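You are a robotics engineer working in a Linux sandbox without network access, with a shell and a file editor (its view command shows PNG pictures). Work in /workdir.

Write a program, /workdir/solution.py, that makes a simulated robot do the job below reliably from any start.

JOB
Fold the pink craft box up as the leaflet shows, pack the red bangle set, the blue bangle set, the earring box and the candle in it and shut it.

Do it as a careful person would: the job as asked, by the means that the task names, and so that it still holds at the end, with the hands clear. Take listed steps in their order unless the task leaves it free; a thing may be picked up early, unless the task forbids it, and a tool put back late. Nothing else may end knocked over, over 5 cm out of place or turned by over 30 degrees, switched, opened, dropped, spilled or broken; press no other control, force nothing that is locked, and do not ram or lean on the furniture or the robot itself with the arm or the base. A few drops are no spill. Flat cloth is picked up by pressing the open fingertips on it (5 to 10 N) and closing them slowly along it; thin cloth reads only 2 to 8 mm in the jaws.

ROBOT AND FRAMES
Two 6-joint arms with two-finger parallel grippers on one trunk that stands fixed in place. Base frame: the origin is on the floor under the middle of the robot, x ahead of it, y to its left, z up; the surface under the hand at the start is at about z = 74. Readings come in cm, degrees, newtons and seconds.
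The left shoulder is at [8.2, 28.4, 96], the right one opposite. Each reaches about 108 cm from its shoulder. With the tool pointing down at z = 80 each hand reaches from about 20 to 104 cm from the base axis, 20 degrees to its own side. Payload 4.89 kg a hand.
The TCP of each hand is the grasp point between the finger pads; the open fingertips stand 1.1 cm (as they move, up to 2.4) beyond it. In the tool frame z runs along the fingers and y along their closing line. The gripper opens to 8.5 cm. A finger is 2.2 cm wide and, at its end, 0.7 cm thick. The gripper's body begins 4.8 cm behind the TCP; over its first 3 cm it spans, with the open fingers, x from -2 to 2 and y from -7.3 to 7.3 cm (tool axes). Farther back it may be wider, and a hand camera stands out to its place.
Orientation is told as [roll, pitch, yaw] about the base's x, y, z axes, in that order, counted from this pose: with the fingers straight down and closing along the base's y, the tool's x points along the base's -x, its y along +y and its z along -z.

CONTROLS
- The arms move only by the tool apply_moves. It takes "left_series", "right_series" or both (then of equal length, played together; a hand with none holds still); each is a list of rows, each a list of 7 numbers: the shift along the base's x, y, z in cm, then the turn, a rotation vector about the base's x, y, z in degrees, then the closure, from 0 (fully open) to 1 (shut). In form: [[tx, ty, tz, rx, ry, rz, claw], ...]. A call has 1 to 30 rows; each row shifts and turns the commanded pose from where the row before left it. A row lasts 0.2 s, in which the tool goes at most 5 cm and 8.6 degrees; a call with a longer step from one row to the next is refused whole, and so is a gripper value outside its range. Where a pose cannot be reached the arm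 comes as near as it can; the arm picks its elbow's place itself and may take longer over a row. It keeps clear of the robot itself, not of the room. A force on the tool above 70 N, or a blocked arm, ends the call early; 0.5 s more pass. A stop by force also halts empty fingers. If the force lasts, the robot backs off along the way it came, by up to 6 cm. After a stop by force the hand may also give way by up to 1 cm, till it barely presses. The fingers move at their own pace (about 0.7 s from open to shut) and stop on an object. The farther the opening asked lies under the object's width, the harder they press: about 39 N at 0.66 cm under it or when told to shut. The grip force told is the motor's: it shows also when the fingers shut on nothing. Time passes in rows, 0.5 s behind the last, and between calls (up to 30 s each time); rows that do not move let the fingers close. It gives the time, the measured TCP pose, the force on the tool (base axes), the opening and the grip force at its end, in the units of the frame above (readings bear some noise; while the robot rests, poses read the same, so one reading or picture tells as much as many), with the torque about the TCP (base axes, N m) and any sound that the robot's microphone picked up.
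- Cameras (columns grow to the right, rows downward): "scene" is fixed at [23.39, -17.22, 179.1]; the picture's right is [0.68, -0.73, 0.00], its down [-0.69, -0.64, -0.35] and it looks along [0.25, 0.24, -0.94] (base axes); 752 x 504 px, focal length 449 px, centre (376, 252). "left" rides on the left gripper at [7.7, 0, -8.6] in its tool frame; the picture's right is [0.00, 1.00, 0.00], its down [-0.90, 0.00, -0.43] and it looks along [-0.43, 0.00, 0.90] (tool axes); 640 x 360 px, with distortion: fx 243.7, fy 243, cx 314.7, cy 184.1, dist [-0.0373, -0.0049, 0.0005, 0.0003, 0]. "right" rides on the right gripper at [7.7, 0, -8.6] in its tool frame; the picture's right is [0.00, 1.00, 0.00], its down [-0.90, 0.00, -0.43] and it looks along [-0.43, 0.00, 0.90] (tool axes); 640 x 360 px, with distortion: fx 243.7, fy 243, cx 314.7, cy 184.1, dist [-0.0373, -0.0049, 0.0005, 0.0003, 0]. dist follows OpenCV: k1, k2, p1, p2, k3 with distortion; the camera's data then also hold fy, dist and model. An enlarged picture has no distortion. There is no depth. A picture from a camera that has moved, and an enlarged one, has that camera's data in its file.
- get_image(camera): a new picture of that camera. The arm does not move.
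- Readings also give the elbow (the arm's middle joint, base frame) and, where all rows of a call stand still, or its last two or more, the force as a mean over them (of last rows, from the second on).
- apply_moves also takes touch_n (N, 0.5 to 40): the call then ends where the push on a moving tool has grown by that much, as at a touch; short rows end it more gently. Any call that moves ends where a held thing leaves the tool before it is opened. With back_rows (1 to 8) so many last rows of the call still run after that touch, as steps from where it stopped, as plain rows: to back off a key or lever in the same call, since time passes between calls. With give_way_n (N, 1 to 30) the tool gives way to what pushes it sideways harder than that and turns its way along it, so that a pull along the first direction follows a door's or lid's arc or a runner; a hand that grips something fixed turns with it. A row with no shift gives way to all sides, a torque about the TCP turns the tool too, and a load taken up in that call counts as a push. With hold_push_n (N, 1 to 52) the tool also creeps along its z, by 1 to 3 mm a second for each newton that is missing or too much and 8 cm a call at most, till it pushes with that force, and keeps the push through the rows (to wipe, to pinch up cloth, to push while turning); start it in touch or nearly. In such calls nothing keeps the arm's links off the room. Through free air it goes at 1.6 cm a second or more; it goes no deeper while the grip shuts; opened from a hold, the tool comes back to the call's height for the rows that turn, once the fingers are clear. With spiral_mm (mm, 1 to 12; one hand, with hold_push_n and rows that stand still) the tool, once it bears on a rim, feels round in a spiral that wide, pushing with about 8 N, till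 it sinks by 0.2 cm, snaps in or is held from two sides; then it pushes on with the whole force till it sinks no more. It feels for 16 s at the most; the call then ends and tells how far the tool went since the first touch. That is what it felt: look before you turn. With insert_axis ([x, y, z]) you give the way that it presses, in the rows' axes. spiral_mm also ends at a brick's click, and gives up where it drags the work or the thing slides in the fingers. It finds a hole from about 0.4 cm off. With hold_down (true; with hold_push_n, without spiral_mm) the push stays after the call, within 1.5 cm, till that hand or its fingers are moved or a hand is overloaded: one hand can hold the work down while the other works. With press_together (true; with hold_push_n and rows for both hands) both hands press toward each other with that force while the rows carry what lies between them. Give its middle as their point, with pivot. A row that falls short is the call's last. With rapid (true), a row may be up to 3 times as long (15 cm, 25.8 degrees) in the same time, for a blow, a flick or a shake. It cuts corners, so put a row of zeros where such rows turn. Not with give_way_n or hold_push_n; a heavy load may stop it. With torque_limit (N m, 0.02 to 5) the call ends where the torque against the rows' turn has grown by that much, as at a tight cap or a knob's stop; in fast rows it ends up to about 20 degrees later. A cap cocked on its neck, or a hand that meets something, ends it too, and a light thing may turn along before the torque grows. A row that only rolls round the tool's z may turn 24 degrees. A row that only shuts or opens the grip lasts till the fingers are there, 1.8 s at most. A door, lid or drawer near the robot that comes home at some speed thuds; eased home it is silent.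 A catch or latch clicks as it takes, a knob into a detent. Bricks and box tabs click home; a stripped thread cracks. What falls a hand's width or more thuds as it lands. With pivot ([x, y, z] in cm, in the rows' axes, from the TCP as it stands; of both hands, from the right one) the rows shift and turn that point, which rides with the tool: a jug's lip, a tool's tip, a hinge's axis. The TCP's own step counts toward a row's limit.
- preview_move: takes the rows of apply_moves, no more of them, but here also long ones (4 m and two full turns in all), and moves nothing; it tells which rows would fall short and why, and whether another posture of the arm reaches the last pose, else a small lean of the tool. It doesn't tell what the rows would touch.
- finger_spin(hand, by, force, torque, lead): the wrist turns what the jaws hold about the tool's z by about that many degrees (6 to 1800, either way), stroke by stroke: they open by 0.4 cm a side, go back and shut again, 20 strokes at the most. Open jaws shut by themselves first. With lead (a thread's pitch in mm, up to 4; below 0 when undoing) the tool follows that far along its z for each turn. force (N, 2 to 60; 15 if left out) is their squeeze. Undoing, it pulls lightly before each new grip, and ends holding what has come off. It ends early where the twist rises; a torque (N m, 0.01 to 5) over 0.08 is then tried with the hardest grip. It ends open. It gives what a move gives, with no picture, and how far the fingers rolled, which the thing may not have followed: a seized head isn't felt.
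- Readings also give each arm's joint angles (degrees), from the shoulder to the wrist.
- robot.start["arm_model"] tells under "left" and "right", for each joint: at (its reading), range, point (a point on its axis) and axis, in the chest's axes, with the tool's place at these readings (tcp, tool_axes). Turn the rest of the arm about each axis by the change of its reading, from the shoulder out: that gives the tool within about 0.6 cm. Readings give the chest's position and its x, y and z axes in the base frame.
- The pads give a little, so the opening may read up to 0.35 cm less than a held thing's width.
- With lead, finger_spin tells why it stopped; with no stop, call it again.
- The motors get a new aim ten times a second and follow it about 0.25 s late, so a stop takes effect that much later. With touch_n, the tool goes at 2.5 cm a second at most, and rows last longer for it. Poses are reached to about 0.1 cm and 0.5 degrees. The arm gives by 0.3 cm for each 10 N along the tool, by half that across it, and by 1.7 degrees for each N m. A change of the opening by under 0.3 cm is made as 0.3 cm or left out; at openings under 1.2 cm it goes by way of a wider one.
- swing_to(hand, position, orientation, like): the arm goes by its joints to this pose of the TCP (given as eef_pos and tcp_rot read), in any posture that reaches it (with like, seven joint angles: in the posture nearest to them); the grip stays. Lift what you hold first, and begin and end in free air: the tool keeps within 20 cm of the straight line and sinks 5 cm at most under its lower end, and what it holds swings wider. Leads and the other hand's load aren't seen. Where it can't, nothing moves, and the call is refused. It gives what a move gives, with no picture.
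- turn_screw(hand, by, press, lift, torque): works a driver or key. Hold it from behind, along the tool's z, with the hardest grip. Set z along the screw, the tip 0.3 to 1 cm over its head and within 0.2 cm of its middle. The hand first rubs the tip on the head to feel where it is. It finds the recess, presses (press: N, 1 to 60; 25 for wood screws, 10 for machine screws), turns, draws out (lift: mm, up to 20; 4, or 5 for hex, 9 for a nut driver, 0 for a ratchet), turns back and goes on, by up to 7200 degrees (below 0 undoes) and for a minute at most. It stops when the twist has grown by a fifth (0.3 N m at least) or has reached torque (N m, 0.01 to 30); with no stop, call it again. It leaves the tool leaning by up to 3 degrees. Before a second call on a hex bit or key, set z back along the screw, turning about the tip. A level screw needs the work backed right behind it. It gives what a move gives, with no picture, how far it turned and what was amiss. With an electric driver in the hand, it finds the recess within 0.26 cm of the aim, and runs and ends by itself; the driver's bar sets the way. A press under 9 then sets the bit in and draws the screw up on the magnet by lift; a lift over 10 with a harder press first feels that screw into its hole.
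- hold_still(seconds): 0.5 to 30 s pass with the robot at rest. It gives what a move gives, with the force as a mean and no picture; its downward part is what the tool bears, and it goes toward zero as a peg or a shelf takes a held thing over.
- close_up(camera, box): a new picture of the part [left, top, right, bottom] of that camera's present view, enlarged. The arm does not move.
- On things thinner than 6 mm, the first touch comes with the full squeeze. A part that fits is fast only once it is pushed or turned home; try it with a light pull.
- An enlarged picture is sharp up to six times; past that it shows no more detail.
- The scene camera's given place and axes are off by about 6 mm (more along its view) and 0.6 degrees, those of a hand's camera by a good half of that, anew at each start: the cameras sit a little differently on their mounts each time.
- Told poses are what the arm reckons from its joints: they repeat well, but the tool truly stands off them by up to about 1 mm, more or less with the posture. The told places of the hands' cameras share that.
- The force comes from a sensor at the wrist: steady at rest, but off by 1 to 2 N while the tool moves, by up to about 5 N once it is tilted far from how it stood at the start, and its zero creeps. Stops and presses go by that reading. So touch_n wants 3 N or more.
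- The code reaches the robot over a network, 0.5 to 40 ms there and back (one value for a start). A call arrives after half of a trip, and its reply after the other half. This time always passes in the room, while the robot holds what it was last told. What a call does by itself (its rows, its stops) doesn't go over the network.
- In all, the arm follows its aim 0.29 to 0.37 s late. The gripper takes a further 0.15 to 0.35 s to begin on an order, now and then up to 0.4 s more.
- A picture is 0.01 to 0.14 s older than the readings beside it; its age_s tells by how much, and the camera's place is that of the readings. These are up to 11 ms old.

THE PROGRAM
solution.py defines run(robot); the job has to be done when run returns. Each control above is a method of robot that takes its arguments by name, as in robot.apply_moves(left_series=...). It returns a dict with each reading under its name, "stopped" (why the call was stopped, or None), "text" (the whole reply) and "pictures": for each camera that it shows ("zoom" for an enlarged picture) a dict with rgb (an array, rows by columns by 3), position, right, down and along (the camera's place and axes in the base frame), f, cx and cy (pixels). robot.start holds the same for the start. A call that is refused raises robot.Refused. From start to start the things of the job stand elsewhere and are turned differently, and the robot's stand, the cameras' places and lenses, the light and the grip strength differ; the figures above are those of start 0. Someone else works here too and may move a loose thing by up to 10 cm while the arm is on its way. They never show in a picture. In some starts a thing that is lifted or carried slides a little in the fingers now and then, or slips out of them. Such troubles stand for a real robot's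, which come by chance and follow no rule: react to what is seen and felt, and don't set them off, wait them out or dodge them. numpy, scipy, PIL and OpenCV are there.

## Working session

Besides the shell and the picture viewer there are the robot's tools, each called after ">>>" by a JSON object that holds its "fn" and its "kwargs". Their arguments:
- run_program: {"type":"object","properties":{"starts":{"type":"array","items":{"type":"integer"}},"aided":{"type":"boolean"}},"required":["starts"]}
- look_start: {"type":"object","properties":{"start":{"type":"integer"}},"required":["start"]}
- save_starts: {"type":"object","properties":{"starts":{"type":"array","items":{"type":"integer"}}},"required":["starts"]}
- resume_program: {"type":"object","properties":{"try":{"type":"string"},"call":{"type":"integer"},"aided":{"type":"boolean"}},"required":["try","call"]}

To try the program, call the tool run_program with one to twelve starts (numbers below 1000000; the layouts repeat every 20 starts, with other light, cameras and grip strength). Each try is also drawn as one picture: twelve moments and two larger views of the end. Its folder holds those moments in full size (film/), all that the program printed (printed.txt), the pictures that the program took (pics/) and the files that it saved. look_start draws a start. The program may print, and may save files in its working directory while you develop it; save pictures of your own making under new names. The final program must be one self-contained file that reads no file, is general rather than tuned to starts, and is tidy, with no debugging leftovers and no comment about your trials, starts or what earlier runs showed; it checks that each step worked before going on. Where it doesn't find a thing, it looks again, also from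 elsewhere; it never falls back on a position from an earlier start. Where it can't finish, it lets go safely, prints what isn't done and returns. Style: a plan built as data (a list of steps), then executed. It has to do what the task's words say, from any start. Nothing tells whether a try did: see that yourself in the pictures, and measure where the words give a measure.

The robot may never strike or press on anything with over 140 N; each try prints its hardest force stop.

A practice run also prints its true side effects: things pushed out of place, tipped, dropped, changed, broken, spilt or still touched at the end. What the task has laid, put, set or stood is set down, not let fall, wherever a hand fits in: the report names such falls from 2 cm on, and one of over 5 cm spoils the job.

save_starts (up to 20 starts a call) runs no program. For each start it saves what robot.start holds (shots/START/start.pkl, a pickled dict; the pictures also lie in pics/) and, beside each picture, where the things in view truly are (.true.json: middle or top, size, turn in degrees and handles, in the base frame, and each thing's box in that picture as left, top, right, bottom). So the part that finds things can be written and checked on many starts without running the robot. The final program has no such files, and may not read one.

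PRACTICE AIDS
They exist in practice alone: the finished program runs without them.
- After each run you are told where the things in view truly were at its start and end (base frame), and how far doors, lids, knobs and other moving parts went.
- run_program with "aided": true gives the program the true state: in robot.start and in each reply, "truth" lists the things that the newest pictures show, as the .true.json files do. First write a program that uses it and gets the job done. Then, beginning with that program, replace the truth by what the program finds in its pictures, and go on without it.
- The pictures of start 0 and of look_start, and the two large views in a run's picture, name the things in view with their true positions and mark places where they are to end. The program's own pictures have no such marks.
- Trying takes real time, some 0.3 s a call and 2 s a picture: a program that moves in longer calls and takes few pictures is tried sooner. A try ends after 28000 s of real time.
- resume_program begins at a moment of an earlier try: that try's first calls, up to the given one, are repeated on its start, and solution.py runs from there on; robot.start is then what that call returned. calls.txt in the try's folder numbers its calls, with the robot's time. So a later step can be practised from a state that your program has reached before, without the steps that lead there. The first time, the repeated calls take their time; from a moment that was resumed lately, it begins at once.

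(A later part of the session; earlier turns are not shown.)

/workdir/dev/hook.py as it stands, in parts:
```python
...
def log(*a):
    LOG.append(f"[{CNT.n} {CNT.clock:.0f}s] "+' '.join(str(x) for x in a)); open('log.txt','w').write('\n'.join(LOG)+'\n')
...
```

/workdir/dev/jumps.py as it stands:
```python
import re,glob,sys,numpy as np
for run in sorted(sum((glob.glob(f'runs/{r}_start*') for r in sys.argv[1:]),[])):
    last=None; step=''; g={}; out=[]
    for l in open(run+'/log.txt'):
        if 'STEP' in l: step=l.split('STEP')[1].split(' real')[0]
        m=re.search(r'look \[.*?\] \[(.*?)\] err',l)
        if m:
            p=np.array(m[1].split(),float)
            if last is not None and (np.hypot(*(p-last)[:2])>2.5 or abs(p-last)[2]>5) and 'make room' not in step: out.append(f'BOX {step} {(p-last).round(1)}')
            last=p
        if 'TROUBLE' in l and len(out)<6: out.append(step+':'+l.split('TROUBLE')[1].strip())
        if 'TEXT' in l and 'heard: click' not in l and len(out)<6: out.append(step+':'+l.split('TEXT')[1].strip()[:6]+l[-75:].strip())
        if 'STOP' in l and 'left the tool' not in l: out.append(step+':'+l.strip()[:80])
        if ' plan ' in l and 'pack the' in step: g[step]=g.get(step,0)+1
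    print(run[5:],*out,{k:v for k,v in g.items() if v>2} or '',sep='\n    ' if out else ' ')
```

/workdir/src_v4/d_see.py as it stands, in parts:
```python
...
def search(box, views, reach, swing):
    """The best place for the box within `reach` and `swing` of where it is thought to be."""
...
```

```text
roll the inner wall over and lock its tabs: stopped in row 3 (left hand): the force on the tool passed its limit at 70 N (the readings are from after the stop)
roll the inner wall over and lock its tabs: the card is not held down
pack the candle: the fingers missed the candle
The box is folded, packed and shut.

start 40: the program ran to its end; ended at 627 s after 342 calls; force stops 0; side effects: none; picture: runs/049_start40/film.png
truly, at the start (base frame, cm): pink craft box middle [41.4, 5.4, 74.1], turned -72.0 degrees; bangle set middle [53.5, 28.6, 74.9], turned 114.0 degrees; pink craft box inside top [41.6, 5.4, 74.3], turned -72.0 degrees; bangle set middle [36.6, -12.6, 74.9], turned -1.0 degrees; earring box middle [40.6, 27.3, 74.9], turned -37.0 degrees; candle middle [33.3, -24.7, 74.9], turned 20.0 degrees; pink craft box left lid wing middle [56.1, 20.1, 74.1], turned to 0.0 degrees (shut 90.0, open 0.0); pink craft box left back ear middle [47.0, 18.2, 74.1], turned to 0.0 degrees (shut 90.0, open 0.0); pink craft box right back ear middle [53.5, -1.6, 74.1], turned to 0.0 degrees (shut 90.0, open 0.0); pink craft box right side middle [44.7, -4.5, 74.1], turned to 0.0 degrees (shut 90.0, open 0.0); pink craft box right lid wing middle [62.0, 2.3, 74.1], turned to 0.0 degrees (shut 90.0, open 0.0); pink craft box left side middle [38.1, 15.3, 74.1], turned to 0.0 degrees (shut 90.0, open 0.0); pearl coil middle [50.6, -33.4,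 74.5], turned 170.0 degrees; pink craft box right front ear middle [35.5, -7.5, 74.1], turned to -0.0 degrees (shut 90.0, open 0.0); pearl coil middle [44.0, -33.4, 74.5], turned 40.0 degrees; craft box leaflet middle [79.9, 5.0, 87.3], turned -90.0 degrees
truly, at the end (base frame, cm): pink craft box middle [38.1, 4.0, 74.1], turned -71.0 degrees; pink craft box inside top [38.3, 4.1, 74.3], turned -71.0 degrees; pearl coil middle [44.0, -33.4, 74.5], turned 40.0 degrees; pearl coil middle [37.4, -33.4, 74.5], turned 110.0 degrees; pearl coil middle [44.0, -40.0, 74.5], turned -150.0 degrees; pearl coil middle [37.4, -40.0, 74.5], turned 5.0 degrees; pearl coil middle [50.6, -33.4, 74.5], turned 170.0 degrees; pearl coil middle [50.6, -40.0, 74.5], turned -80.0 degrees; pearl coil middle [30.8, -33.4, 74.5], turned -50.0 degrees; pearl coil middle [30.8, -40.0, 74.5], turned 80.0 degrees; gluing board middle [41.8, -53.0, 75.5], turned -90.0 degrees; pink craft box left side middle [35.5, 11.8, 76.4], turned to 89.9 degrees (shut 90.0, open 0.0); pink craft box back wall middle [45.0, 6.3, 76.4], turned to 89.0 degrees (shut 90.0, open 0.0); pink craft box lid middle [38.7, 4.2, 78.3], turned to 93.6 degrees (shut 90.0, open 0.0); pink craft box right side middle [40.8, -3.7, 76.4], turned to 89.5 degrees (shut 90.0, open 0.0); pink craft box right lid wing middle [40.9, -3.0, 76.6], turned to 93.8 degrees (shut 90.0, open 0.0)
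truly, parts that move: pink craft box left lid wing turns from 90 (shut) to 0 (open) degrees: 0 at the start, 0 to 172 on the way, 94.2 at the end; pink craft box left back ear turns from 90 (shut) to 0 (open) degrees: 0 at the start, -9 to 152.5 on the way, 89.5 at the end; pink craft box right back ear turns from 90 (shut) to 0 (open) degrees: 0 at the start, -7.3 to 151.9 on the way, 89.5 at the end; pink craft box right side turns from 90 (shut) to 0 (open) degrees: 0 at the start, 0 to 138.2 on the way, 89.5 at the end; pink craft box right lid wing turns from 90 (shut) to 0 (open) degrees: 0 at the start, 0 to 172 on the way, 93.8 at the end; pink craft box left side turns from 90 (shut) to 0 (open) degrees: 0 at the start, 0 to 139 on the way, 89.9 at the end; pink craft box right front ear turns from 90 (shut) to 0 (open) degrees: -0 at the start, -7.3 to 126.1 on the way, 89.6 at the end; pink craft box left front ear turns from 90 (shut) to 0 (open) degrees: -0 at the start, -9.1 to 126.4 on the way, 89.6 at the end
The box is folded, packed and shut.

start 41: the program ran to its end; ended at 748 s after 424 calls; force stops 0; side effects: none; picture: runs/049_start41/film.png
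truly, at the start (base frame, cm): pink craft box middle [52.0, -4.5, 74.1], turned -52.0 degrees; bangle set middle [34.7, 10.6, 74.9], turned -149.0 degrees; pink craft box inside top [52.1, -4.4, 74.3], turned -52.0 degrees; bangle set middle [74.4, -8.1, 74.9], turned -34.0 degrees; earring box middle [47.0, 18.8, 74.9], turned 150.0 degrees; candle middle [67.8, -16.0, 74.9], turned 177.0 degrees; craft box leaflet middle [84.8, 28.2, 87.3], turned -45.0 degrees; pink craft box left lid wing middle [60.7, 14.4, 74.1], turned to 0.0 degrees (shut 90.0, open 0.0); pink craft box lid flap middle [73.0, 12.1, 74.1], turned to 0.0 degrees (shut 90.0, open 0.0); pink craft box right front ear middle [50.9, -18.7, 74.1], turned to -0.0 degrees (shut 90.0, open 0.0); pink craft box left back ear middle [52.9, 9.4, 74.1], turned to 0.0 degrees (shut 90.0, open 0.0); pink craft box lid middle [66.3, 6.8, 74.1], turned to -0.0 degrees (shut 90.0, open 0.0); pink craft box inner wall middle [40.6, -13.6, 74.1], turned to -0.0 degrees (shut 90.0, open 0.0); pink craft box wall top middle [42.6, -12.0, 74.1], turned to -0.0 degrees (shut 90.0, open 0.0); pink craft box right side middle [58.5, -12.7, 74.1], turned to 0.0 degrees (shut 90.0, open 0.0); pink craft box front wall middle [44.6, -10.4, 74.1], turned to -0.0 degrees (shut 90.0, open 0.0)
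truly, at the end (base frame, cm): pink craft box middle [49.1, -8.0, 74.1], turned -45.0 degrees; pink craft box wall top middle [44.3, -12.9, 78.6], turned to 91.3 degrees (shut 90.0, open 0.0); pink craft box front wall middle [44.0, -13.1, 76.4], turned to 89.4 degrees (shut 90.0, open 0.0); pink craft box inner wall middle [44.5, -12.6, 76.4], turned to 87.8 degrees (shut 90.0, open 0.0); pink craft box lid flap middle [44.9, -12.3, 76.3], turned to 84.8 degrees (shut 90.0, open 0.0); pink craft box right side middle [54.9, -13.8, 76.4], turned to 90.1 degrees (shut 90.0, open 0.0); pink craft box right lid wing middle [54.8, -13.1, 76.7], turned to 93.4 degrees (shut 90.0, open 0.0); pink craft box left front ear middle [40.6, -9.1, 76.4], turned to 89.6 degrees (shut 90.0, open 0.0); pink craft box lid middle [49.6, -7.5, 78.4], turned to 94.8 degrees (shut 90.0, open 0.0); pink craft box left lid wing middle [44.1, -2.3, 76.7], turned to 93.1 degrees (shut 90.0, open 0.0); pink craft box left side middle [43.4, -2.3, 76.4], turned to 90.6 degrees (shut 90.0, open 0.0); pink craft box back wall middle [54.3, -2.9, 76.4], turned to 87.3 degrees (shut 90.0, open 0.0); pearl coil middle [77.2, -33.7, 74.5], turned -5.0 degrees; craft box leaflet middle [84.8, 28.2, 87.3], turned -45.0 degrees
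truly, parts that move: pink craft box left lid wing turns from 90 (shut) to 0 (open) degrees: 0 at the start, 0 to 171 on the way, 93.1 at the end; pink craft box lid flap turns from 90 (shut) to 0 (open) degrees: 0 at the start, 0 to 114.7 on the way, 84.8 at the end; pink craft box right front ear turns from 90 (shut) to 0 (open) degrees: -0 at the start, -6.8 to 126.8 on the way, 89.6 at the end; pink craft box left back ear turns from 90 (shut) to 0 (open) degrees: 0 at the start, -10.1 to 156.2 on the way, 89.7 at the end; pink craft box lid turns from 90 (shut) to 0 (open) degrees: -0 at the start, -0.3 to 94.8 on the way, 94.8 at the end; pink craft box inner wall turns from 90 (shut) to 0 (open) degrees: -0 at the start, -0.1 to 111.1 on the way, 87.8 at the end; pink craft box wall top turns from 90 (shut) to 0 (open) degrees: -0 at the start, -0 to 94.1 on the way, 91.3 at the end; pink craft box right side turns from 90 (shut) to 0 (open) degrees: 0 at the start, 0 to 138 on the way, 90.1 at the end
roll the inner wall over and lock its tabs: the inner wall does not come down
look again: the box is not seen where it should be
roll the inner wall over and lock its tabs: the inner wall does not come down
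fold the right wing: the finger does not get down beside the card
fold the right wing: the finger does not get down beside the card
The box is folded, packed and shut.

start 42: the program ran to its end; ended at 618 s after 354 calls; force stops 0; side effects: none; picture: runs/049_start42/film.png
truly, at the start (base frame, cm): pink craft box middle [47.1, -2.3, 74.1], turned -128.0 degrees; bangle set middle [45.7, 22.5, 74.9], turned 160.0 degrees; pink craft box inside top [47.2, -2.4, 74.3], turned -128.0 degrees; bangle set middle [44.4, -27.4, 74.9], turned -148.0 degrees; earring box middle [61.8, 18.8, 74.9], turned 164.0 degrees; candle middle [35.4, -22.1, 74.9], turned -21.0 degrees; pearl coil middle [60.6, -38.4, 74.5], turned 170.0 degrees; pink craft box lid flap middle [68.1, -18.9, 74.1], turned to 0.0 degrees (shut 90.0, open 0.0); pearl coil middle [60.6, -45.0, 74.5], turned -80.0 degrees; pearl coil middle [54.0, -38.4, 74.5], turned 40.0 degrees; pink craft box right lid wing middle [55.8, -21.2, 74.1], turned to 0.0 degrees (shut 90.0, open 0.0); pearl coil middle [54.0, -45.0, 74.5], turned -150.0 degrees; pink craft box lid middle [61.4, -13.6, 74.1], turned to 0.0 degrees (shut 90.0, open 0.0); pearl coil middle [47.4, -38.4, 74.5], turned 110.0 degrees; pink craft box left front ear middle [45.9, 11.9, 74.1], turned to -0.0 degrees (shut 90.0, open 0.0); medallion leaflet middle [81.7, -61.0, 87.3], turned -90.0 degrees
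truly, at the end (base frame, cm): pink craft box middle [44.7, 0.0, 74.1], turned -130.0 degrees; pink craft box inside top [44.8, -0.1, 74.3], turned -130.0 degrees; pearl coil middle [40.8, -38.4, 74.5], turned -50.0 degrees; pearl coil middle [47.4, -38.4, 74.5], turned 110.0 degrees; pearl coil middle [40.8, -45.0, 74.5], turned 80.0 degrees; pearl coil middle [47.4, -45.0, 74.5], turned 5.0 degrees; pearl coil middle [54.0, -38.4, 74.5], turned 40.0 degrees; pearl coil middle [54.0, -45.0, 74.5], turned -150.0 degrees; pearl coil middle [60.6, -38.4, 74.5], turned 170.0 degrees; pearl coil middle [60.6, -45.0, 74.5], turned -80.0 degrees; pink craft box right back ear middle [46.3, -8.7, 76.4], turned to 89.5 degrees (shut 90.0, open 0.0); pink craft box right side middle [39.4, -6.3, 76.4], turned to 89.4 degrees (shut 90.0, open 0.0); pink craft box right lid wing middle [40.0, -6.1, 76.7], turned to 92.8 degrees (shut 90.0, open 0.0); pink craft box wall top middle [39.4, 4.4, 78.7], turned to 88.8 degrees (shut 90.0, open 0.0); pink craft box left side middle [49.9, 6.2, 76.4], turned to 89.5 degrees (shut 90.0, open 0.0); gluing board middle [51.8, -58.0, 75.5], turned -90.0 degrees
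truly, parts that move: pink craft box lid flap turns from 90 (shut) to 0 (open) degrees: 0 at the start, 0 to 113.4 on the way, 87.5 at the end; pink craft box right lid wing turns from 90 (shut) to 0 (open) degrees: 0 at the start, 0 to 171.3 on the way, 92.8 at the end; pink craft box lid turns from 90 (shut) to 0 (open) degrees: 0 at the start, -0.2 to 92.7 on the way, 92.7 at the end; pink craft box left front ear turns from 90 (shut) to 0 (open) degrees: -0 at the start, -6.1 to 125.5 on the way, 89.6 at the end; pink craft box right back ear turns from 90 (shut) to 0 (open) degrees: 0 at the start, -7.2 to 154.1 on the way, 89.5 at the end; pink craft box left back ear turns from 90 (shut) to 0 (open) degrees: 0 at the start, -6.1 to 154.4 on the way, 89.6 at the end; pink craft box left side turns from 90 (shut) to 0 (open) degrees: 0 at the start, 0 to 137.6 on the way, 89.5 at the end; pink craft box back wall turns from 90 (shut) to 0 (open) degrees: -0 at the start, -0.5 to 91 on the way, 89.8 at the end
pack the candle: it does not come down on the floor of the box
The box is folded, packed and shut.

start 44: the program ran to its end; ended at 622 s after 341 calls; force stops 0; side effects: none; picture: runs/049_start44/film.png
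truly, at the start (base frame, cm): pink craft box middle [50.6, -0.8, 74.1], turned -45.0 degrees; bangle set middle [42.3, 19.9, 74.9], turned 179.0 degrees; pink craft box inside top [50.7, -0.7, 74.3], turned -45.0 degrees; bangle set middle [72.3, -14.0, 74.9], turned -83.0 degrees; earring box middle [49.4, 27.4, 74.9], turned -57.0 degrees; candle middle [64.6, -27.2, 74.9], turned -176.0 degrees; craft box leaflet middle [84.2, 28.7, 87.3], turned -45.0 degrees; pink craft box right side middle [58.0, -8.2, 74.1], turned to 0.0 degrees (shut 90.0, open 0.0); pink craft box right front ear middle [51.2, -15.0, 74.1], turned to -0.0 degrees (shut 90.0, open 0.0); pink craft box right back ear middle [64.6, -1.5, 74.1], turned to 0.0 degrees (shut 90.0, open 0.0); pink craft box lid flap middle [69.4, 18.2, 74.1], turned to 0.0 degrees (shut 90.0, open 0.0); pearl coil middle [77.2, -33.7, 74.5], turned -5.0 degrees; pearl coil middle [81.9, -29.0, 74.5], turned 155.0 degrees; pink craft box front wall middle [44.0, -7.6, 74.1], turned to -0.0 degrees (shut 90.0, open 0.0); pink craft box wall top middle [42.1, -9.4, 74.1], turned to -0.0 degrees (shut 90.0, open 0.0); pink craft box left lid wing middle [56.9, 19.0, 74.1], turned to 0.0 degrees (shut 90.0, open 0.0)
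truly, at the end (base frame, cm): pink craft box middle [49.2, -4.4, 74.1], turned -47.0 degrees; pink craft box right front ear middle [47.7, -12.9, 76.4], turned to 89.6 degrees (shut 90.0, open 0.0); pink craft box wall top middle [44.1, -9.0, 78.6], turned to 92.2 degrees (shut 90.0, open 0.0); pink craft box front wall middle [43.9, -9.3, 76.4], turned to 89.4 degrees (shut 90.0, open 0.0); pink craft box inner wall middle [44.4, -8.8, 76.4], turned to 86.9 degrees (shut 90.0, open 0.0); pink craft box lid flap middle [44.7, -8.5, 76.2], turned to 85.5 degrees (shut 90.0, open 0.0); pink craft box right side middle [54.7, -10.4, 76.4], turned to 89.6 degrees (shut 90.0, open 0.0); pink craft box right lid wing middle [54.6, -9.7, 76.6], turned to 93.2 degrees (shut 90.0, open 0.0); pink craft box lid middle [49.6, -4.0, 78.3], turned to 94.3 degrees (shut 90.0, open 0.0); pink craft box left side middle [43.6, 1.6, 76.4], turned to 90.1 degrees (shut 90.0, open 0.0); pink craft box back wall middle [54.5, 0.5, 76.4], turned to 88.4 degrees (shut 90.0, open 0.0); pearl coil middle [77.2, -33.7, 74.5], turned -5.0 degrees; craft box leaflet middle [84.2, 28.7, 87.3], turned -45.0 degrees
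truly, parts that move: pink craft box right side turns from 90 (shut) to 0 (open) degrees: 0 at the start, 0 to 139.3 on the way, 89.6 at the end; pink craft box right front ear turns from 90 (shut) to 0 (open) degrees: -0 at the start, -9.5 to 124.9 on the way, 89.6 at the end; pink craft box right back ear turns from 90 (shut) to 0 (open) degrees: 0 at the start, -9.5 to 153.4 on the way, 89.5 at the end; pink craft box lid flap turns from 90 (shut) to 0 (open) degrees: 0 at the start, 0 to 115.7 on the way, 85.5 at the end; pink craft box front wall turns from 90 (shut) to 0 (open) degrees: -0 at the start, -0.1 to 90.8 on the way, 89.4 at the end; pink craft box wall top turns from 90 (shut) to 0 (open) degrees: -0 at the start, -0 to 95.3 on the way, 92.2 at the end; pink craft box left lid wing turns from 90 (shut) to 0 (open) degrees: 0 at the start, 0 to 172 on the way, 94 at the end; pink craft box left back ear turns from 90 (shut) to 0 (open) degrees: 0 at the start, -9.1 to 155.1 on the way, 89.5 at the end
The box is folded, packed and shut.

start 46: the program ran to its end; ended at 627 s after 337 calls; force stops 0; side effects: none; picture: runs/049_start46/film.png
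truly, at the start (base frame, cm): pink craft box middle [42.7, 1.1, 74.1], turned -58.0 degrees; bangle set middle [30.5, 17.1, 74.9], turned 176.0 degrees; pink craft box inside top [42.8, 1.2, 74.3], turned -58.0 degrees; bangle set middle [54.0, -20.2, 74.9], turned -69.0 degrees; earring box middle [32.8, 27.9, 74.9], turned -161.0 degrees; candle middle [39.4, -20.7, 74.9], turned -65.0 degrees; pink craft box left lid wing middle [53.6, 18.9, 74.1], turned to 0.0 degrees (shut 90.0, open 0.0); pink craft box lid flap middle [65.5, 15.2, 74.1], turned to 0.0 degrees (shut 90.0, open 0.0); pearl coil middle [55.6, -33.4, 74.5], turned 170.0 degrees; pink craft box lid middle [58.3, 10.7, 74.1], turned to 0.0 degrees (shut 90.0, open 0.0); pearl coil middle [55.6, -40.0, 74.5], turned -80.0 degrees; pearl coil middle [49.0, -33.4, 74.5], turned 40.0 degrees; pink craft box left back ear middle [45.2, 14.9, 74.1], turned to 0.0 degrees (shut 90.0, open 0.0); pearl coil middle [49.0, -40.0, 74.5], turned -150.0 degrees; craft box leaflet middle [84.9, 5.0, 87.3], turned -90.0 degrees; pink craft box back wall middle [50.7, 6.1, 74.1], turned to -0.0 degrees (shut 90.0, open 0.0)
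truly, at the end (base frame, cm): pink craft box middle [40.0, -1.3, 74.1], turned -58.0 degrees; pink craft box inside top [40.1, -1.3, 74.3], turned -58.0 degrees; pearl coil middle [42.4, -33.4, 74.5], turned 110.0 degrees; pearl coil middle [35.8, -33.4, 74.5], turned -50.0 degrees; pearl coil middle [42.4, -40.0, 74.5], turned 5.0 degrees; pearl coil middle [49.0, -33.4, 74.5], turned 40.0 degrees; pearl coil middle [35.8, -40.0, 74.5], turned 80.0 degrees; pearl coil middle [49.0, -40.0, 74.5], turned -150.0 degrees; pearl coil middle [55.6, -33.4, 74.5], turned 170.0 degrees; pearl coil middle [55.6, -40.0, 74.5], turned -80.0 degrees; gluing board middle [46.8, -53.0, 75.5], turned -90.0 degrees; pink craft box right side middle [44.2, -8.3, 76.4], turned to 89.4 degrees (shut 90.0, open 0.0); pink craft box right lid wing middle [44.2, -7.6, 76.7], turned to 94.6 degrees (shut 90.0, open 0.0); pink craft box left back ear middle [42.9, 7.0, 76.4], turned to 89.5 degrees (shut 90.0, open 0.0); pink craft box wall top middle [34.1, -4.9, 78.6], turned to 90.8 degrees (shut 90.0, open 0.0); pink craft box left side middle [35.7, 5.6, 76.4], turned to 89.9 degrees (shut 90.0, open 0.0)
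truly, parts that move: pink craft box left lid wing turns from 90 (shut) to 0 (open) degrees: 0 at the start, 0 to 172 on the way, 94.1 at the end; pink craft box lid flap turns from 90 (shut) to 0 (open) degrees: 0 at the start, 0 to 112 on the way, 87.2 at the end; pink craft box lid turns from 90 (shut) to 0 (open) degrees: 0 at the start, -0.3 to 92.9 on the way, 92.9 at the end; pink craft box left back ear turns from 90 (shut) to 0 (open) degrees: 0 at the start, -10.5 to 154.3 on the way, 89.5 at the end; pink craft box back wall turns from 90 (shut) to 0 (open) degrees: -0 at the start, -0.8 to 91.1 on the way, 90 at the end; pink craft box left side turns from 90 (shut) to 0 (open) degrees: 0 at the start, 0 to 139.7 on the way, 89.9 at the end; pink craft box front wall turns from 90 (shut) to 0 (open) degrees: -0 at the start, -0.1 to 90.8 on the way, 89.4 at the end; pink craft box right side turns from 90 (shut) to 0 (open) degrees: 0 at the start, 0 to 139.2 on the way, 89.4 at the end
The box is folded, packed and shut.

start 50: the program ran to its end; ended at 598 s after 348 calls; force stops 0; side effects: none; picture: runs/049_start50/film.png
truly, at the start (base frame, cm): pink craft box middle [37.0, -4.0, 74.1], turned -69.0 degrees; bangle set middle [32.7, 15.5, 74.9], turned -164.0 degrees; pink craft box inside top [37.2, -4.0, 74.3], turned -69.0 degrees; bangle set middle [44.1, -25.5, 74.9], turned 6.0 degrees; earring box middle [42.8, 20.0, 74.9], turned -140.0 degrees; candle middle [30.9, -28.9, 74.9], turned -1.0 degrees; pink craft box lid flap middle [62.0, 5.6, 74.1], turned to 0.0 degrees (shut 90.0, open 0.0); pink craft box left lid wing middle [51.0, 11.4, 74.1], turned to 0.0 degrees (shut 90.0, open 0.0); pink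 craft box lid middle [54.1, 2.6, 74.1], turned to 0.0 degrees (shut 90.0, open 0.0); craft box leaflet middle [79.3, -7.5, 87.3], turned -91.0 degrees; pink craft box right lid wing middle [57.7, -6.1, 74.1], turned to 0.0 degrees (shut 90.0, open 0.0); pink craft box back wall middle [45.8, -0.6, 74.1], turned to -0.0 degrees (shut 90.0, open 0.0); pink craft box left back ear middle [42.0, 9.0, 74.1], turned to 0.0 degrees (shut 90.0, open 0.0); pearl coil middle [50.6, -43.4, 74.5], turned 170.0 degrees; pink craft box right back ear middle [49.5, -10.4, 74.1], turned to 0.0 degrees (shut 90.0, open 0.0); medallion leaflet middle [71.7, -66.0, 87.3], turned -90.0 degrees
truly, at the end (base frame, cm): pink craft box middle [33.8, -6.2, 74.1], turned -68.0 degrees; pink craft box inside top [34.0, -6.2, 74.3], turned -68.0 degrees; pearl coil middle [44.0, -43.4, 74.5], turned 40.0 degrees; pearl coil middle [37.4, -43.4, 74.5], turned 110.0 degrees; pearl coil middle [50.6, -43.4, 74.5], turned 170.0 degrees; pearl coil middle [30.8, -43.4, 74.5], turned -50.0 degrees; pearl coil middle [44.0, -50.0, 74.5], turned -150.0 degrees; pearl coil middle [37.4, -50.0, 74.5], turned 5.0 degrees; pink craft box right side middle [36.8, -13.8, 76.4], turned to 89.4 degrees (shut 90.0, open 0.0); pink craft box right lid wing middle [36.9, -13.1, 76.7], turned to 94.0 degrees (shut 90.0, open 0.0); pearl coil middle [50.6, -50.0, 74.5], turned -80.0 degrees; pearl coil middle [30.8, -50.0, 74.5], turned 80.0 degrees; pink craft box lid middle [34.3, -6.0, 78.4], turned to 92.8 degrees (shut 90.0, open 0.0); pink craft box wall top middle [27.4, -8.8, 78.7], turned to 88.7 degrees (shut 90.0, open 0.0); pink craft box inner wall middle [27.8, -8.6, 76.4], turned to 90.4 degrees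 (shut 90.0, open 0.0); pink craft box lid flap middle [28.1, -8.5, 76.3], turned to 87.3 degrees (shut 90.0, open 0.0)
truly, parts that move: pink craft box lid flap turns from 90 (shut) to 0 (open) degrees: 0 at the start, 0 to 114.5 on the way, 87.3 at the end; pink craft box left lid wing turns from 90 (shut) to 0 (open) degrees: 0 at the start, 0 to 172 on the way, 94 at the end; pink craft box lid turns from 90 (shut) to 0 (open) degrees: 0 at the start, -0.2 to 92.8 on the way, 92.8 at the end; pink craft box right lid wing turns from 90 (shut) to 0 (open) degrees: 0 at the start, 0 to 172 on the way, 94 at the end; pink craft box back wall turns from 90 (shut) to 0 (open) degrees: -0 at the start, -0.3 to 91.1 on the way, 89.7 at the end; pink craft box left back ear turns from 90 (shut) to 0 (open) degrees: 0 at the start, -9.9 to 153.9 on the way, 89.7 at the end; pink craft box right back ear turns from 90 (shut) to 0 (open) degrees: 0 at the start, -10.3 to 153.9 on the way, 89.5 at the end; pink craft box left side turns from 90 (shut) to 0 (open) degrees: 0 at the start, 0 to 139.5 on the way, 89.4 at the end
The box is folded, packed and shut.
```

```bash
cd /workdir; python dev/jumps.py 049 | cut -c1-200; awk '/STEP 7/,/STEP 8/' runs/049_start43/log.txt | cut -c1-230 | head -70
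```

```text
049_start40 
049_start41
     7 roll the inner wall over and lock its tabs:the inner wall does not come down
     7 roll the inner wall over and lock its tabs:the inner wall does not come down
     10 fold the right wing:the finger does not get down beside the card
     10 fold the right wing:the finger does not get down beside the card
    {' 15 pack the blue bangle set': 4}
049_start42
     17 pack the candle:it does not come down on the floor of the box
    {' 17 pack the candle': 3}
049_start43
     7 roll the inner wall over and lock its tabs:the card is not held down
     7 roll the inner wall over and lock its tabs:the card is not held down
     7 roll the inner wall over and lock its tabs:the card is not held down
     7 roll the inner wall over and lock its tabs:the card is not held down
    
049_start44 
049_start46 
049_start47
     7 roll the inner wall over and lock its tabs:[149 280s] STOP stopped in row 3 (left hand): the force on the tool passed its l
     7 roll the inner wall over and lock its tabs:stopped in row 3 (left hand): the force on the tool passed its limit at 70 N (the readings are from after the stop)
     7 roll the inner wall over and lock its tabs:the card is not held down
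     17 pack the candle:the fingers missed the candle
    {' 17 pack the candle': 3}
049_start48
     16 pack the earring box:the fingers missed the earring box
    {' 16 pack the earring box': 3}
049_start50 
049_start54
     8 make room at the back:no free way for the right hand
     8 make room at the back:no free way for the right hand
     8 make room at the back:no free way for the left hand
     8 make room at the back:no free way for the left hand
     8 make room at the back:no free way for the right hand
    
049_start56
     9 fold the back wall:there is no room for the hands
    
049_start58
     7 roll the inner wall over and lock its tabs:the card is not held down
     7 roll the inner wall over and lock its tabs:the card is not held down
     7 roll the inner wall over and lock its tabs:the card is not held down
    BOX  7 roll the inner wall over and lock its tabs [ 2.2 -1.3  0.2]
    {' 15 pack the blue bangle set': 3}
[130 254s] STEP 7 roll the inner wall over and lock its tabs real 561
[130 254s]  plan r [-16.76  -3.28  12.16 -15.   -10.    90.     5.2 ] l [ 7.33  0.   10.46 24.    0.    0.    8.52] 0.3s
[131 258s]    mv r 12 [ 10.77 -37.63  21.92] F [-0.89 -0.14  0.  ] w 0.0 31.8
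[132 262s]    mv l 14 [ 7.41  0.01 10.49] F [-0.04 -0.63 -1.1 ] w 8.5 0.0
[133 265s]    mv r 12 [-16.69  -3.31  12.19] F [-0.08 -0.85 -0.2 ] w 5.25 0.0
[136 265s]  look [] [ 41.31   6.18 -15.35] err [-0.   -0.11 -0.  ] fw=43/42 wt=8/6 iw=25/28 ls=73/72 lfe=85 lbe=88/88 rs=73/73 rfe=83/83 rbe=88/88
[137 267s]    mv l 6 [7.39 0.   5.81] F [-0.09 -0.44  3.1 ] w 8.57 1.1
[138 269s]    mv l 6 [7.43 0.01 4.36] F [-0.72 -0.4   3.6 ] w 8.75 0.7
[139 270s]    mv l 6 [7.48 0.03 3.74] F [ 0.31 -0.75 12.3 ] w 8.79 0.1
[140 272s]    mv l 6 [7.44 0.04 2.81] F [0.4  0.42 8.1 ] w 8.89 0.1
[140 272s] TROUBLE the card is not held down
[141 274s]    mv l 3 [7.35 0.04 9.35] F [-0.42 -0.74 -1.7 ] w 8.5 0.0
[142 274s]    mv r 2 [-16.55  -3.33  15.18] F [-0.72 -0.4  -1.  ] w 5.25 0.2
[145 274s]  look ['fw'] [ 41.29   6.16 -15.43] err [ 0.   -0.08  0.08] fw=41/41 wt=8/6 iw=25/28 ls=72/73 lfe=85 lbe=89/88 rs=74/74 rfe=83/83 rbe=88/88
[147 274s]  gift red bangle set 0 [-12.53  19.05] 0.64 err [0.08 0.26] z 74.9 tilt 0  [146, 147]
[147 274s]  gift blue bangle set 0 [  9.09 -21.09] 0.72 err [0.04 0.01] z 74.9 tilt 0  [146, 147]
[147 274s]  gift earring box 0 [14.85 18.93] 0.84 err [0.24 0.16] z 74.9 tilt 0 -0.0 [146, 147]
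[147 274s]  gift candle 0 [ -2.27 -23.89] 0.78 err [0.05 0.14] z 74.9 tilt 0  [146, 147]
[147 274s] STEP 7 roll the inner wall over and lock its tabs real 603
[147 274s]  plan r [-16.86  -3.28  12.16 -15.   -10.    90.     5.2 ] l [ 7.33  0.   10.46 24.    0.    0.    8.52] 0.2s
[148 279s]    mv r 2 [-16.87  -3.28  12.18] F [-0.66  0.13  0.3 ] w 5.25 0.1
[149 280s]    mv l 2 [ 7.35 -0.03 10.51] F [-0.24 -1.   -1.4 ] w 8.5 0.0
[152 280s]  look [] [ 41.32   6.17 -15.38] err [-0.02 -0.1   0.03] fw=42/41 wt=8/6 iw=24/28 ls=72/73 lfe=84 lbe=89/88 rs=74/74 rfe=83/83 rbe=88/88
[153 282s]    mv l 6 [7.36 0.04 5.83] F [ 0.26 -0.55  3.2 ] w 8.57 0.7
[154 284s]    mv l 6 [7.4  0.03 4.4 ] F [ 0.01 -0.41  3.8 ] w 8.75 1.0
[155 286s]    mv l 6 [ 7.49 -0.02  3.72] F [ 0.03 -1.24 11.5 ] w 8.79 0.6
[156 288s]    mv l 6 [7.35 0.01 2.35] F [ 0.17 -0.99 -0.7 ] w 8.68 0.1
[156 288s] TROUBLE the card is not held down
[157 289s]    mv l 4 [7.29 0.02 9.9 ] F [-0.13 -0.66 -1.8 ] w 8.5 0.0
[158 290s]    mv r 2 [-16.86  -3.26  15.1 ] F [-0.96 -0.27 -0.4 ] w 5.25 0.0
[161 290s]  look ['fw'] [ 41.01   7.72 -15.98] err [ 0.01 -0.07  0.1 ] fw=42/41 wt=6/6 iw=26/28 ls=72/72 lfe=85 lbe=88/88 rs=73/72 rfe=84/83 rbe=88/88
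[163 290s]  gift red bangle set 0 [-11.97  17.46] 0.65 err [0.1 0.2] z 74.9 tilt 0  [162, 163]
[163 290s]  gift blue bangle set 0 [  9.97 -22.39] 0.72 err [0.03 0.05] z 74.9 tilt 0  [162, 163]
[163 290s]  gift earring box 0 [15.34 17.61] 0.85 err [0.21 0.13] z 74.9 tilt 0 -0.4 [162, 163]
[163 290s]  gift candle 0 [ -1.34 -25.28] 0.78 err [0.06 0.18] z 74.9 tilt 0  [162, 163]
[163 290s] STEP 7 roll the inner wall over and lock its tabs real 633
[163 290s]  plan r [-16.88  -3.28  12.16 -15.   -10.    90.     5.2 ] l [ 7.33  0.   10.46 24.    0.    0.    8.52] 0.2s
[164 293s]    mv r 2 [-16.9   -3.36  12.17] F [-0.55 -0.99  0.  ] w 5.25 0.0
[165 294s]    mv l 2 [ 7.32 -0.05 10.39] F [-0.67 -0.92 -1.4 ] w 8.5 0.0
[168 294s]  look [] [ 41.03   7.78 -16.02] err [ 0.   -0.14  0.14] fw=41/41 wt=6/6 iw=26/28 ls=73/72 lfe=84 lbe=88/88 rs=72/72 rfe=83/83 rbe=88/88
[169 296s]    mv l 6 [7.37 0.   5.84] F [-0.22 -0.69  3.  ] w 8.57 0.7
[170 298s]    mv l 6 [7.38 0.02 4.41] F [-0.59 -0.48  3.5 ] w 8.75 1.2
[171 300s]    mv l 6 [ 7.49 -0.04  3.79] F [ 0.62 -1.07 11.5 ] w 8.79 0.5
[172 301s]    mv l 6 [7.46 0.06 2.86] F [0.18 0.47 8.8 ] w 8.89 0.0
[172 301s] TROUBLE the card is not held down
[173 303s]    mv l 3 [7.3  0.04 9.5 ] F [-0.23 -0.28 -0.9 ] w 8.5 0.1
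[174 304s]    mv r 2 [-16.89  -3.44  15.15] F [-0.69 -0.51 -0.8 ] w 5.25 0.1
[177 304s]  look ['fw'] [ 41.02   7.79 -16.03] err [ 0.   -0.13  0.19] fw=41/41 wt=7/6 iw=26/28 ls=73/73 lfe=85 lbe=88/88 rs=73/74 rfe=83/83 rbe=88/88
[179 304s]  gift red bangle set 0 [-12.    17.37] 0.62 err [0.08 0.2 ] z 74.9 tilt 0  [178, 179]
[179 304s]  gift blue bangle set 0 [ 10.03 -22.47] 0.72 err [0.04 0.02] z 74.9 tilt 0  [178, 179]
[179 304s]  gift earring box 0 [15.32 17.49] 0.88 err [0.17 0.07] z 74.9 tilt 0 1.1 [178, 179]
[179 304s]  gift candle 0 [ -1.28 -25.53] 0.84 err [0.03 0.01] z 74.9 tilt 0  [178, 179]
[179 304s] STEP 7 roll the inner wall over and lock its tabs real 665
[179 304s]  plan l [-16.92  -3.28  12.16 -15.   -10.    90.     5.2 ] r [ 7.33  0.   10.46 24.    0.    0.    8.52] 0.2s
[180 308s]    mv l 8 [-6.05 24.51 21.92] F [ 0.25 -0.86  0.4 ] w 8.5 0.0
[181 312s]    mv r 15 [ 7.31  0.05 10.39] F [-1.43 -0.1  -0.8 ] w 8.5 0.1
[182 315s]    mv l 14 [-16.88  -3.23  12.11] F [-0.48 -0.14  1.  ] w 5.25 0.1
[185 315s]  look [] [ 40.93   7.71 -16.09] err [ 0.06 -0.03  0.25] fw=40/41 wt=8/6 iw=26/28 ls=71/73 lfe=85 lbe=88/88 rs=73/74 rfe=83/83 rbe=87/88
[186 317s]    mv r 6 [7.36 0.05 5.8 ] F [-0.77  0.51  3.5 ] w 8.57 0.6
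[187 319s]    mv r 6 [ 7.38 -0.03  4.34] F [-0.45 -0.96  6.4 ] w 8.75 2.2
[188 321s]    mv r 6 [7.45 0.09 3.71] F [-1.14 -0.02 11.6 ] w 8.79 1.0
[189 322s]    mv r 6 [7.36 0.03 2.27] F [-0.72  0.31  0.8 ] w 8.61 0.4
[189 322s] TROUBLE the card is not held down
[190 324s]    mv l 2 [-16.82  -3.15  15.13] F [ 0.1 -0.7  0.4] w 5.25 0.1
[191 325s]    mv r 4 [ 7.31 -0.03  9.24] F [-1.14 -0.02 -1.5 ] w 8.5 0.0
[194 325s]  look ['fw'] [ 39.55   6.24 -15.72] err [ 0.   -0.09  0.16] fw=44/40 wt=4/6 iw=22/28 ls=71/72 lfe=84 lbe=88/88 rs=72/74 rfe=81/83 rbe=87/88
[196 325s]  gift red bangle set 0 [-10.93  19.34] 0.65 err [0.07 0.22] z 74.9 tilt 0  [195, 196]
[196 325s]  gift blue bangle set 0 [ 10.85 -20.59] 0.7 err [0.01 0.09] z 74.9 tilt 0  [195, 196]
[196 325s]  gift earring box 0 [16.5  19.38] 0.87 err [0.28 0.12] z 74.9 tilt 0 -1.5 [195, 196]
[196 325s]  gift candle 0 [ -0.42 -23.5 ] 0.82 err [0.07 0.13] z 74.9 tilt 0  [195, 196]
```

```bash
cd /workdir && cat > dev/holds.py <<'EOF'
import re,glob,sys
for run in sorted(sum((glob.glob(f'runs/{r}_start*') for r in sys.argv[1:]),[])):
    L=open(run+'/log.txt').read().splitlines()
    for i,l in enumerate(L):
        if 'STEP 7' in l:
            j=i+1; plan=None; out=[]; seen=False
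            while j<len(L) and 'STEP' not in L[j]:
                if ' plan ' in L[j] and L[j].count('[')==3: plan=L[j]; seen=False; out=[]
                if ' look []' in L[j] and plan and not seen: seen=True; lk=L[j]; k=j
                j+=1
            if not plan or not seen: continue
            m=re.search(r'plan (\w) \[(.*?)\] (\w) \[(.*?)\]',plan); w=[float(x) for x in m[2].split()]; h=[float(x) for x in m[4].split()]
            for q in L[k+1:k+6]:
                mm=re.search(r'mv (\w) \d+ \[(.*?)\] F \[(.*?)\]',q)
                if mm and mm[1]==m[3]: out.append(f"z{float(mm[2].split()[2]):.1f}/F{float(mm[3].split()[2]):.0f}")
                else: break
            tr=[x.split('TROUBLE')[1][:30] for x in L[i:j] if 'TROUBLE' in x]
            print(run[5:],m[1],f'v{w[1]:.0f} sl{w[4]:.0f} yaw{w[5]:.0f} | lean {h[3]:.0f} yaw {h[5]:.0f}',*out,re.search(r'ls=\S+',lk)[0],re.search(r'lbe=\S+',lk)[0],*tr[:1])
EOF
python dev/holds.py 040 048 049
```

```text
040_start0 r v-3 sl-10 yaw90 | lean 8 yaw 180 z6.0/F5 z4.6/F6 z4.2/F17 ls=71/73 lbe=83/84
040_start1 r v-3 sl-10 yaw90 | lean 8 yaw 180 z5.9/F4 z4.4/F7 z4.2/F16 ls=72/72 lbe=84/83
040_start10 l v3 sl10 yaw-90 | lean 24 yaw 0 z5.8/F4 z4.5/F6 z4.4/F18 ls=74/74 lbe=83/84
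040_start2 l v3 sl10 yaw-90 | lean 8 yaw 180 z5.8/F4 z4.5/F6 z4.1/F14 ls=72/72 lbe=83/83
040_start4 r v-3 sl-10 yaw90 | lean 8 yaw 180 z5.8/F4 z4.4/F7 z4.1/F16 ls=72/73 lbe=84/84
040_start6 r v-3 sl-10 yaw90 | lean 8 yaw 180 z6.0/F4 z4.7/F6 z4.3/F17 ls=72/73 lbe=84/84
040_start7 r v-3 sl-10 yaw90 | lean 24 yaw 0 z5.8/F4 z4.5/F5 z4.0/F13 z3.7/F14 ls=72/72 lbe=81/82
040_start9 r v-3 sl-10 yaw90 | lean 8 yaw 180 z5.9/F5 z4.5/F6 z4.2/F17 ls=74/73 lbe=84/83
048_start23 r v-3 sl-10 yaw90 | lean 24 yaw 0 z5.8/F6 z4.6/F6 z4.0/F15 ls=73/72 lbe=88/88
048_start25 r v-3 sl-10 yaw90 | lean 8 yaw 180 z5.9/F5 z4.4/F6 z4.2/F17 ls=72/73 lbe=87/88
048_start28 r v-3 sl-10 yaw90 | lean 24 yaw 0 z5.8/F5 z4.5/F6 z4.2/F18 ls=74/73 lbe=87/88
048_start31 r v-3 sl-10 yaw90 | lean 8 yaw 180 z5.9/F5 z4.5/F7 z4.2/F17 ls=73/73 lbe=89/88
048_start32 r v-3 sl-10 yaw90 | lean 8 yaw 180 z5.9/F5 z4.5/F6 z4.2/F18 ls=67/68 lbe=88/88
048_start33 l v3 sl10 yaw-90 | lean 8 yaw 180 z5.9/F4 z4.6/F6 z4.2/F17 ls=73/73 lbe=87/87  the inner wall does not come 
048_start33 l v3 sl10 yaw-90 | lean 8 yaw 180 z5.9/F5 z4.6/F5 z4.3/F17 ls=74/74 lbe=79/79
048_start34 l v-3 sl-10 yaw90 | lean 16 yaw 180 z5.8/F5 z4.4/F6 z4.2/F17 ls=72/72 lbe=87/87
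048_start35 l v3 sl10 yaw-90 | lean 8 yaw 180 z5.9/F4 z4.5/F6 z4.2/F18 ls=73/73 lbe=86/88
048_start36 l v3 sl10 yaw-90 | lean 8 yaw 180 z5.9/F4 z4.4/F6 z4.2/F16 ls=73/73 lbe=89/88
048_start37 l v3 sl10 yaw-90 | lean 8 yaw 180 z5.9/F4 z4.5/F5 z4.1/F18 ls=72/73 lbe=87/87
048_start38 r v-3 sl-10 yaw90 | lean 24 yaw 0 z5.8/F5 z4.6/F5 z4.2/F17 ls=68/69 lbe=87/88
048_start39 r v-3 sl-10 yaw90 | lean 8 yaw 180 z5.9/F4 z4.2/F7 z4.1/F17 ls=69/69 lbe=89/88
049_start40 r v-3 sl-10 yaw90 | lean 8 yaw 180 z5.9/F3 z4.5/F5 z4.1/F16 ls=71/72 lbe=87/87
049_start41 r v-3 sl-10 yaw90 | lean 8 yaw 180 z5.9/F4 z4.5/F6 z4.0/F16 ls=69/70 lbe=89/89  the inner wall does not come 
049_start41 r v-3 sl-10 yaw90 | lean 8 yaw 180 z6.0/F4 z4.5/F6 z4.3/F17 ls=73/74 lbe=84/85  the inner wall does not come 
049_start41 r v-3 sl-10 yaw90 | lean 24 yaw 180 z5.8/F5 z4.5/F6 z4.2/F16 ls=74/74 lbe=89/89
049_start42 l v3 sl10 yaw-90 | lean 8 yaw 180 z5.9/F4 z4.5/F5 z3.9/F16 ls=68/68 lbe=87/88
049_start43 r v-3 sl-10 yaw90 | lean 24 yaw 0 z5.8/F3 z4.4/F4 z3.7/F12 z2.8/F8 ls=73/72 lbe=88/88  the card is not held down
049_start43 r v-3 sl-10 yaw90 | lean 24 yaw 0 z5.8/F3 z4.4/F4 z3.7/F12 z2.4/F-1 ls=72/73 lbe=89/88  the card is not held down
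049_start43 r v-3 sl-10 yaw90 | lean 24 yaw 0 z5.8/F3 z4.4/F4 z3.8/F12 z2.9/F9 ls=73/72 lbe=88/88  the card is not held down
049_start43 l v-3 sl-10 yaw90 | lean 24 yaw 0 z5.8/F4 z4.3/F6 z3.7/F12 z2.3/F1 ls=71/73 lbe=88/88  the card is not held down
049_start43 l v4 sl0 yaw-90 | lean 16 yaw 180 z5.8/F4 z4.3/F7 z4.0/F16 ls=72/72 lbe=88/88
049_start44 r v-3 sl-10 yaw90 | lean 8 yaw 180 z5.8/F4 z4.4/F6 z4.1/F18 ls=70/70 lbe=88/88
049_start46 r v-3 sl-10 yaw90 | lean 8 yaw 180 z5.9/F3 z4.5/F6 z4.2/F16 ls=73/73 lbe=88/88
049_start47 r v-3 sl-10 yaw90 | lean 24 yaw 0 z5.9/F3 z4.5/F3 z4.1/F14 ls=74/73 lbe=86/87  stopped in row 3 (left hand):
049_start47 r v-3 sl-10 yaw90 | lean 24 yaw 0 z5.7/F-1 z4.4/F6 z2.8/F-2 z1.7/F18 ls=90/90 lbe=87/86  the card is not held down
049_start47 r v-3 sl-10 yaw90 | lean 8 yaw 180 z5.8/F-0 z5.1/F16 ls=91/92 lbe=88/87
049_start48 r v-3 sl-10 yaw90 | lean 24 yaw 0 z5.7/F5 z4.6/F6 z4.2/F17 ls=70/69 lbe=87/87
049_start50 l v3 sl10 yaw-90 | lean 24 yaw 0 z5.8/F4 z4.5/F5 z4.1/F16 ls=73/72 lbe=88/88
049_start54 l v-3 sl-10 yaw90 | lean 16 yaw 180 z5.8/F3 z4.3/F9 z4.2/F17 ls=73/73 lbe=88/88
049_start56 l v3 sl10 yaw-90 | lean 8 yaw 180 z5.8/F4 z4.4/F8 z4.1/F17 ls=70/70 lbe=87/87
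049_start58 r v-3 sl-10 yaw90 | lean 24 yaw 0 z5.8/F5 z4.5/F5 z3.9/F11 z3.0/F9 ls=74/72 lbe=89/88  the card is not held down
049_start58 r v-3 sl-10 yaw90 | lean 24 yaw 0 z5.8/F5 z4.5/F5 z3.8/F11 z2.7/F3 ls=74/73 lbe=88/89  the card is not held down
049_start58 l v-3 sl-10 yaw90 | lean 24 yaw 0 z5.8/F4 z4.5/F5 z3.9/F12 z3.0/F8 ls=72/72 lbe=90/89  the card is not held down
049_start58 r v-3 sl-10 yaw90 | lean 24 yaw 0 z5.8/F5 z4.5/F6 z4.0/F15 ls=74/72 lbe=88/88
```

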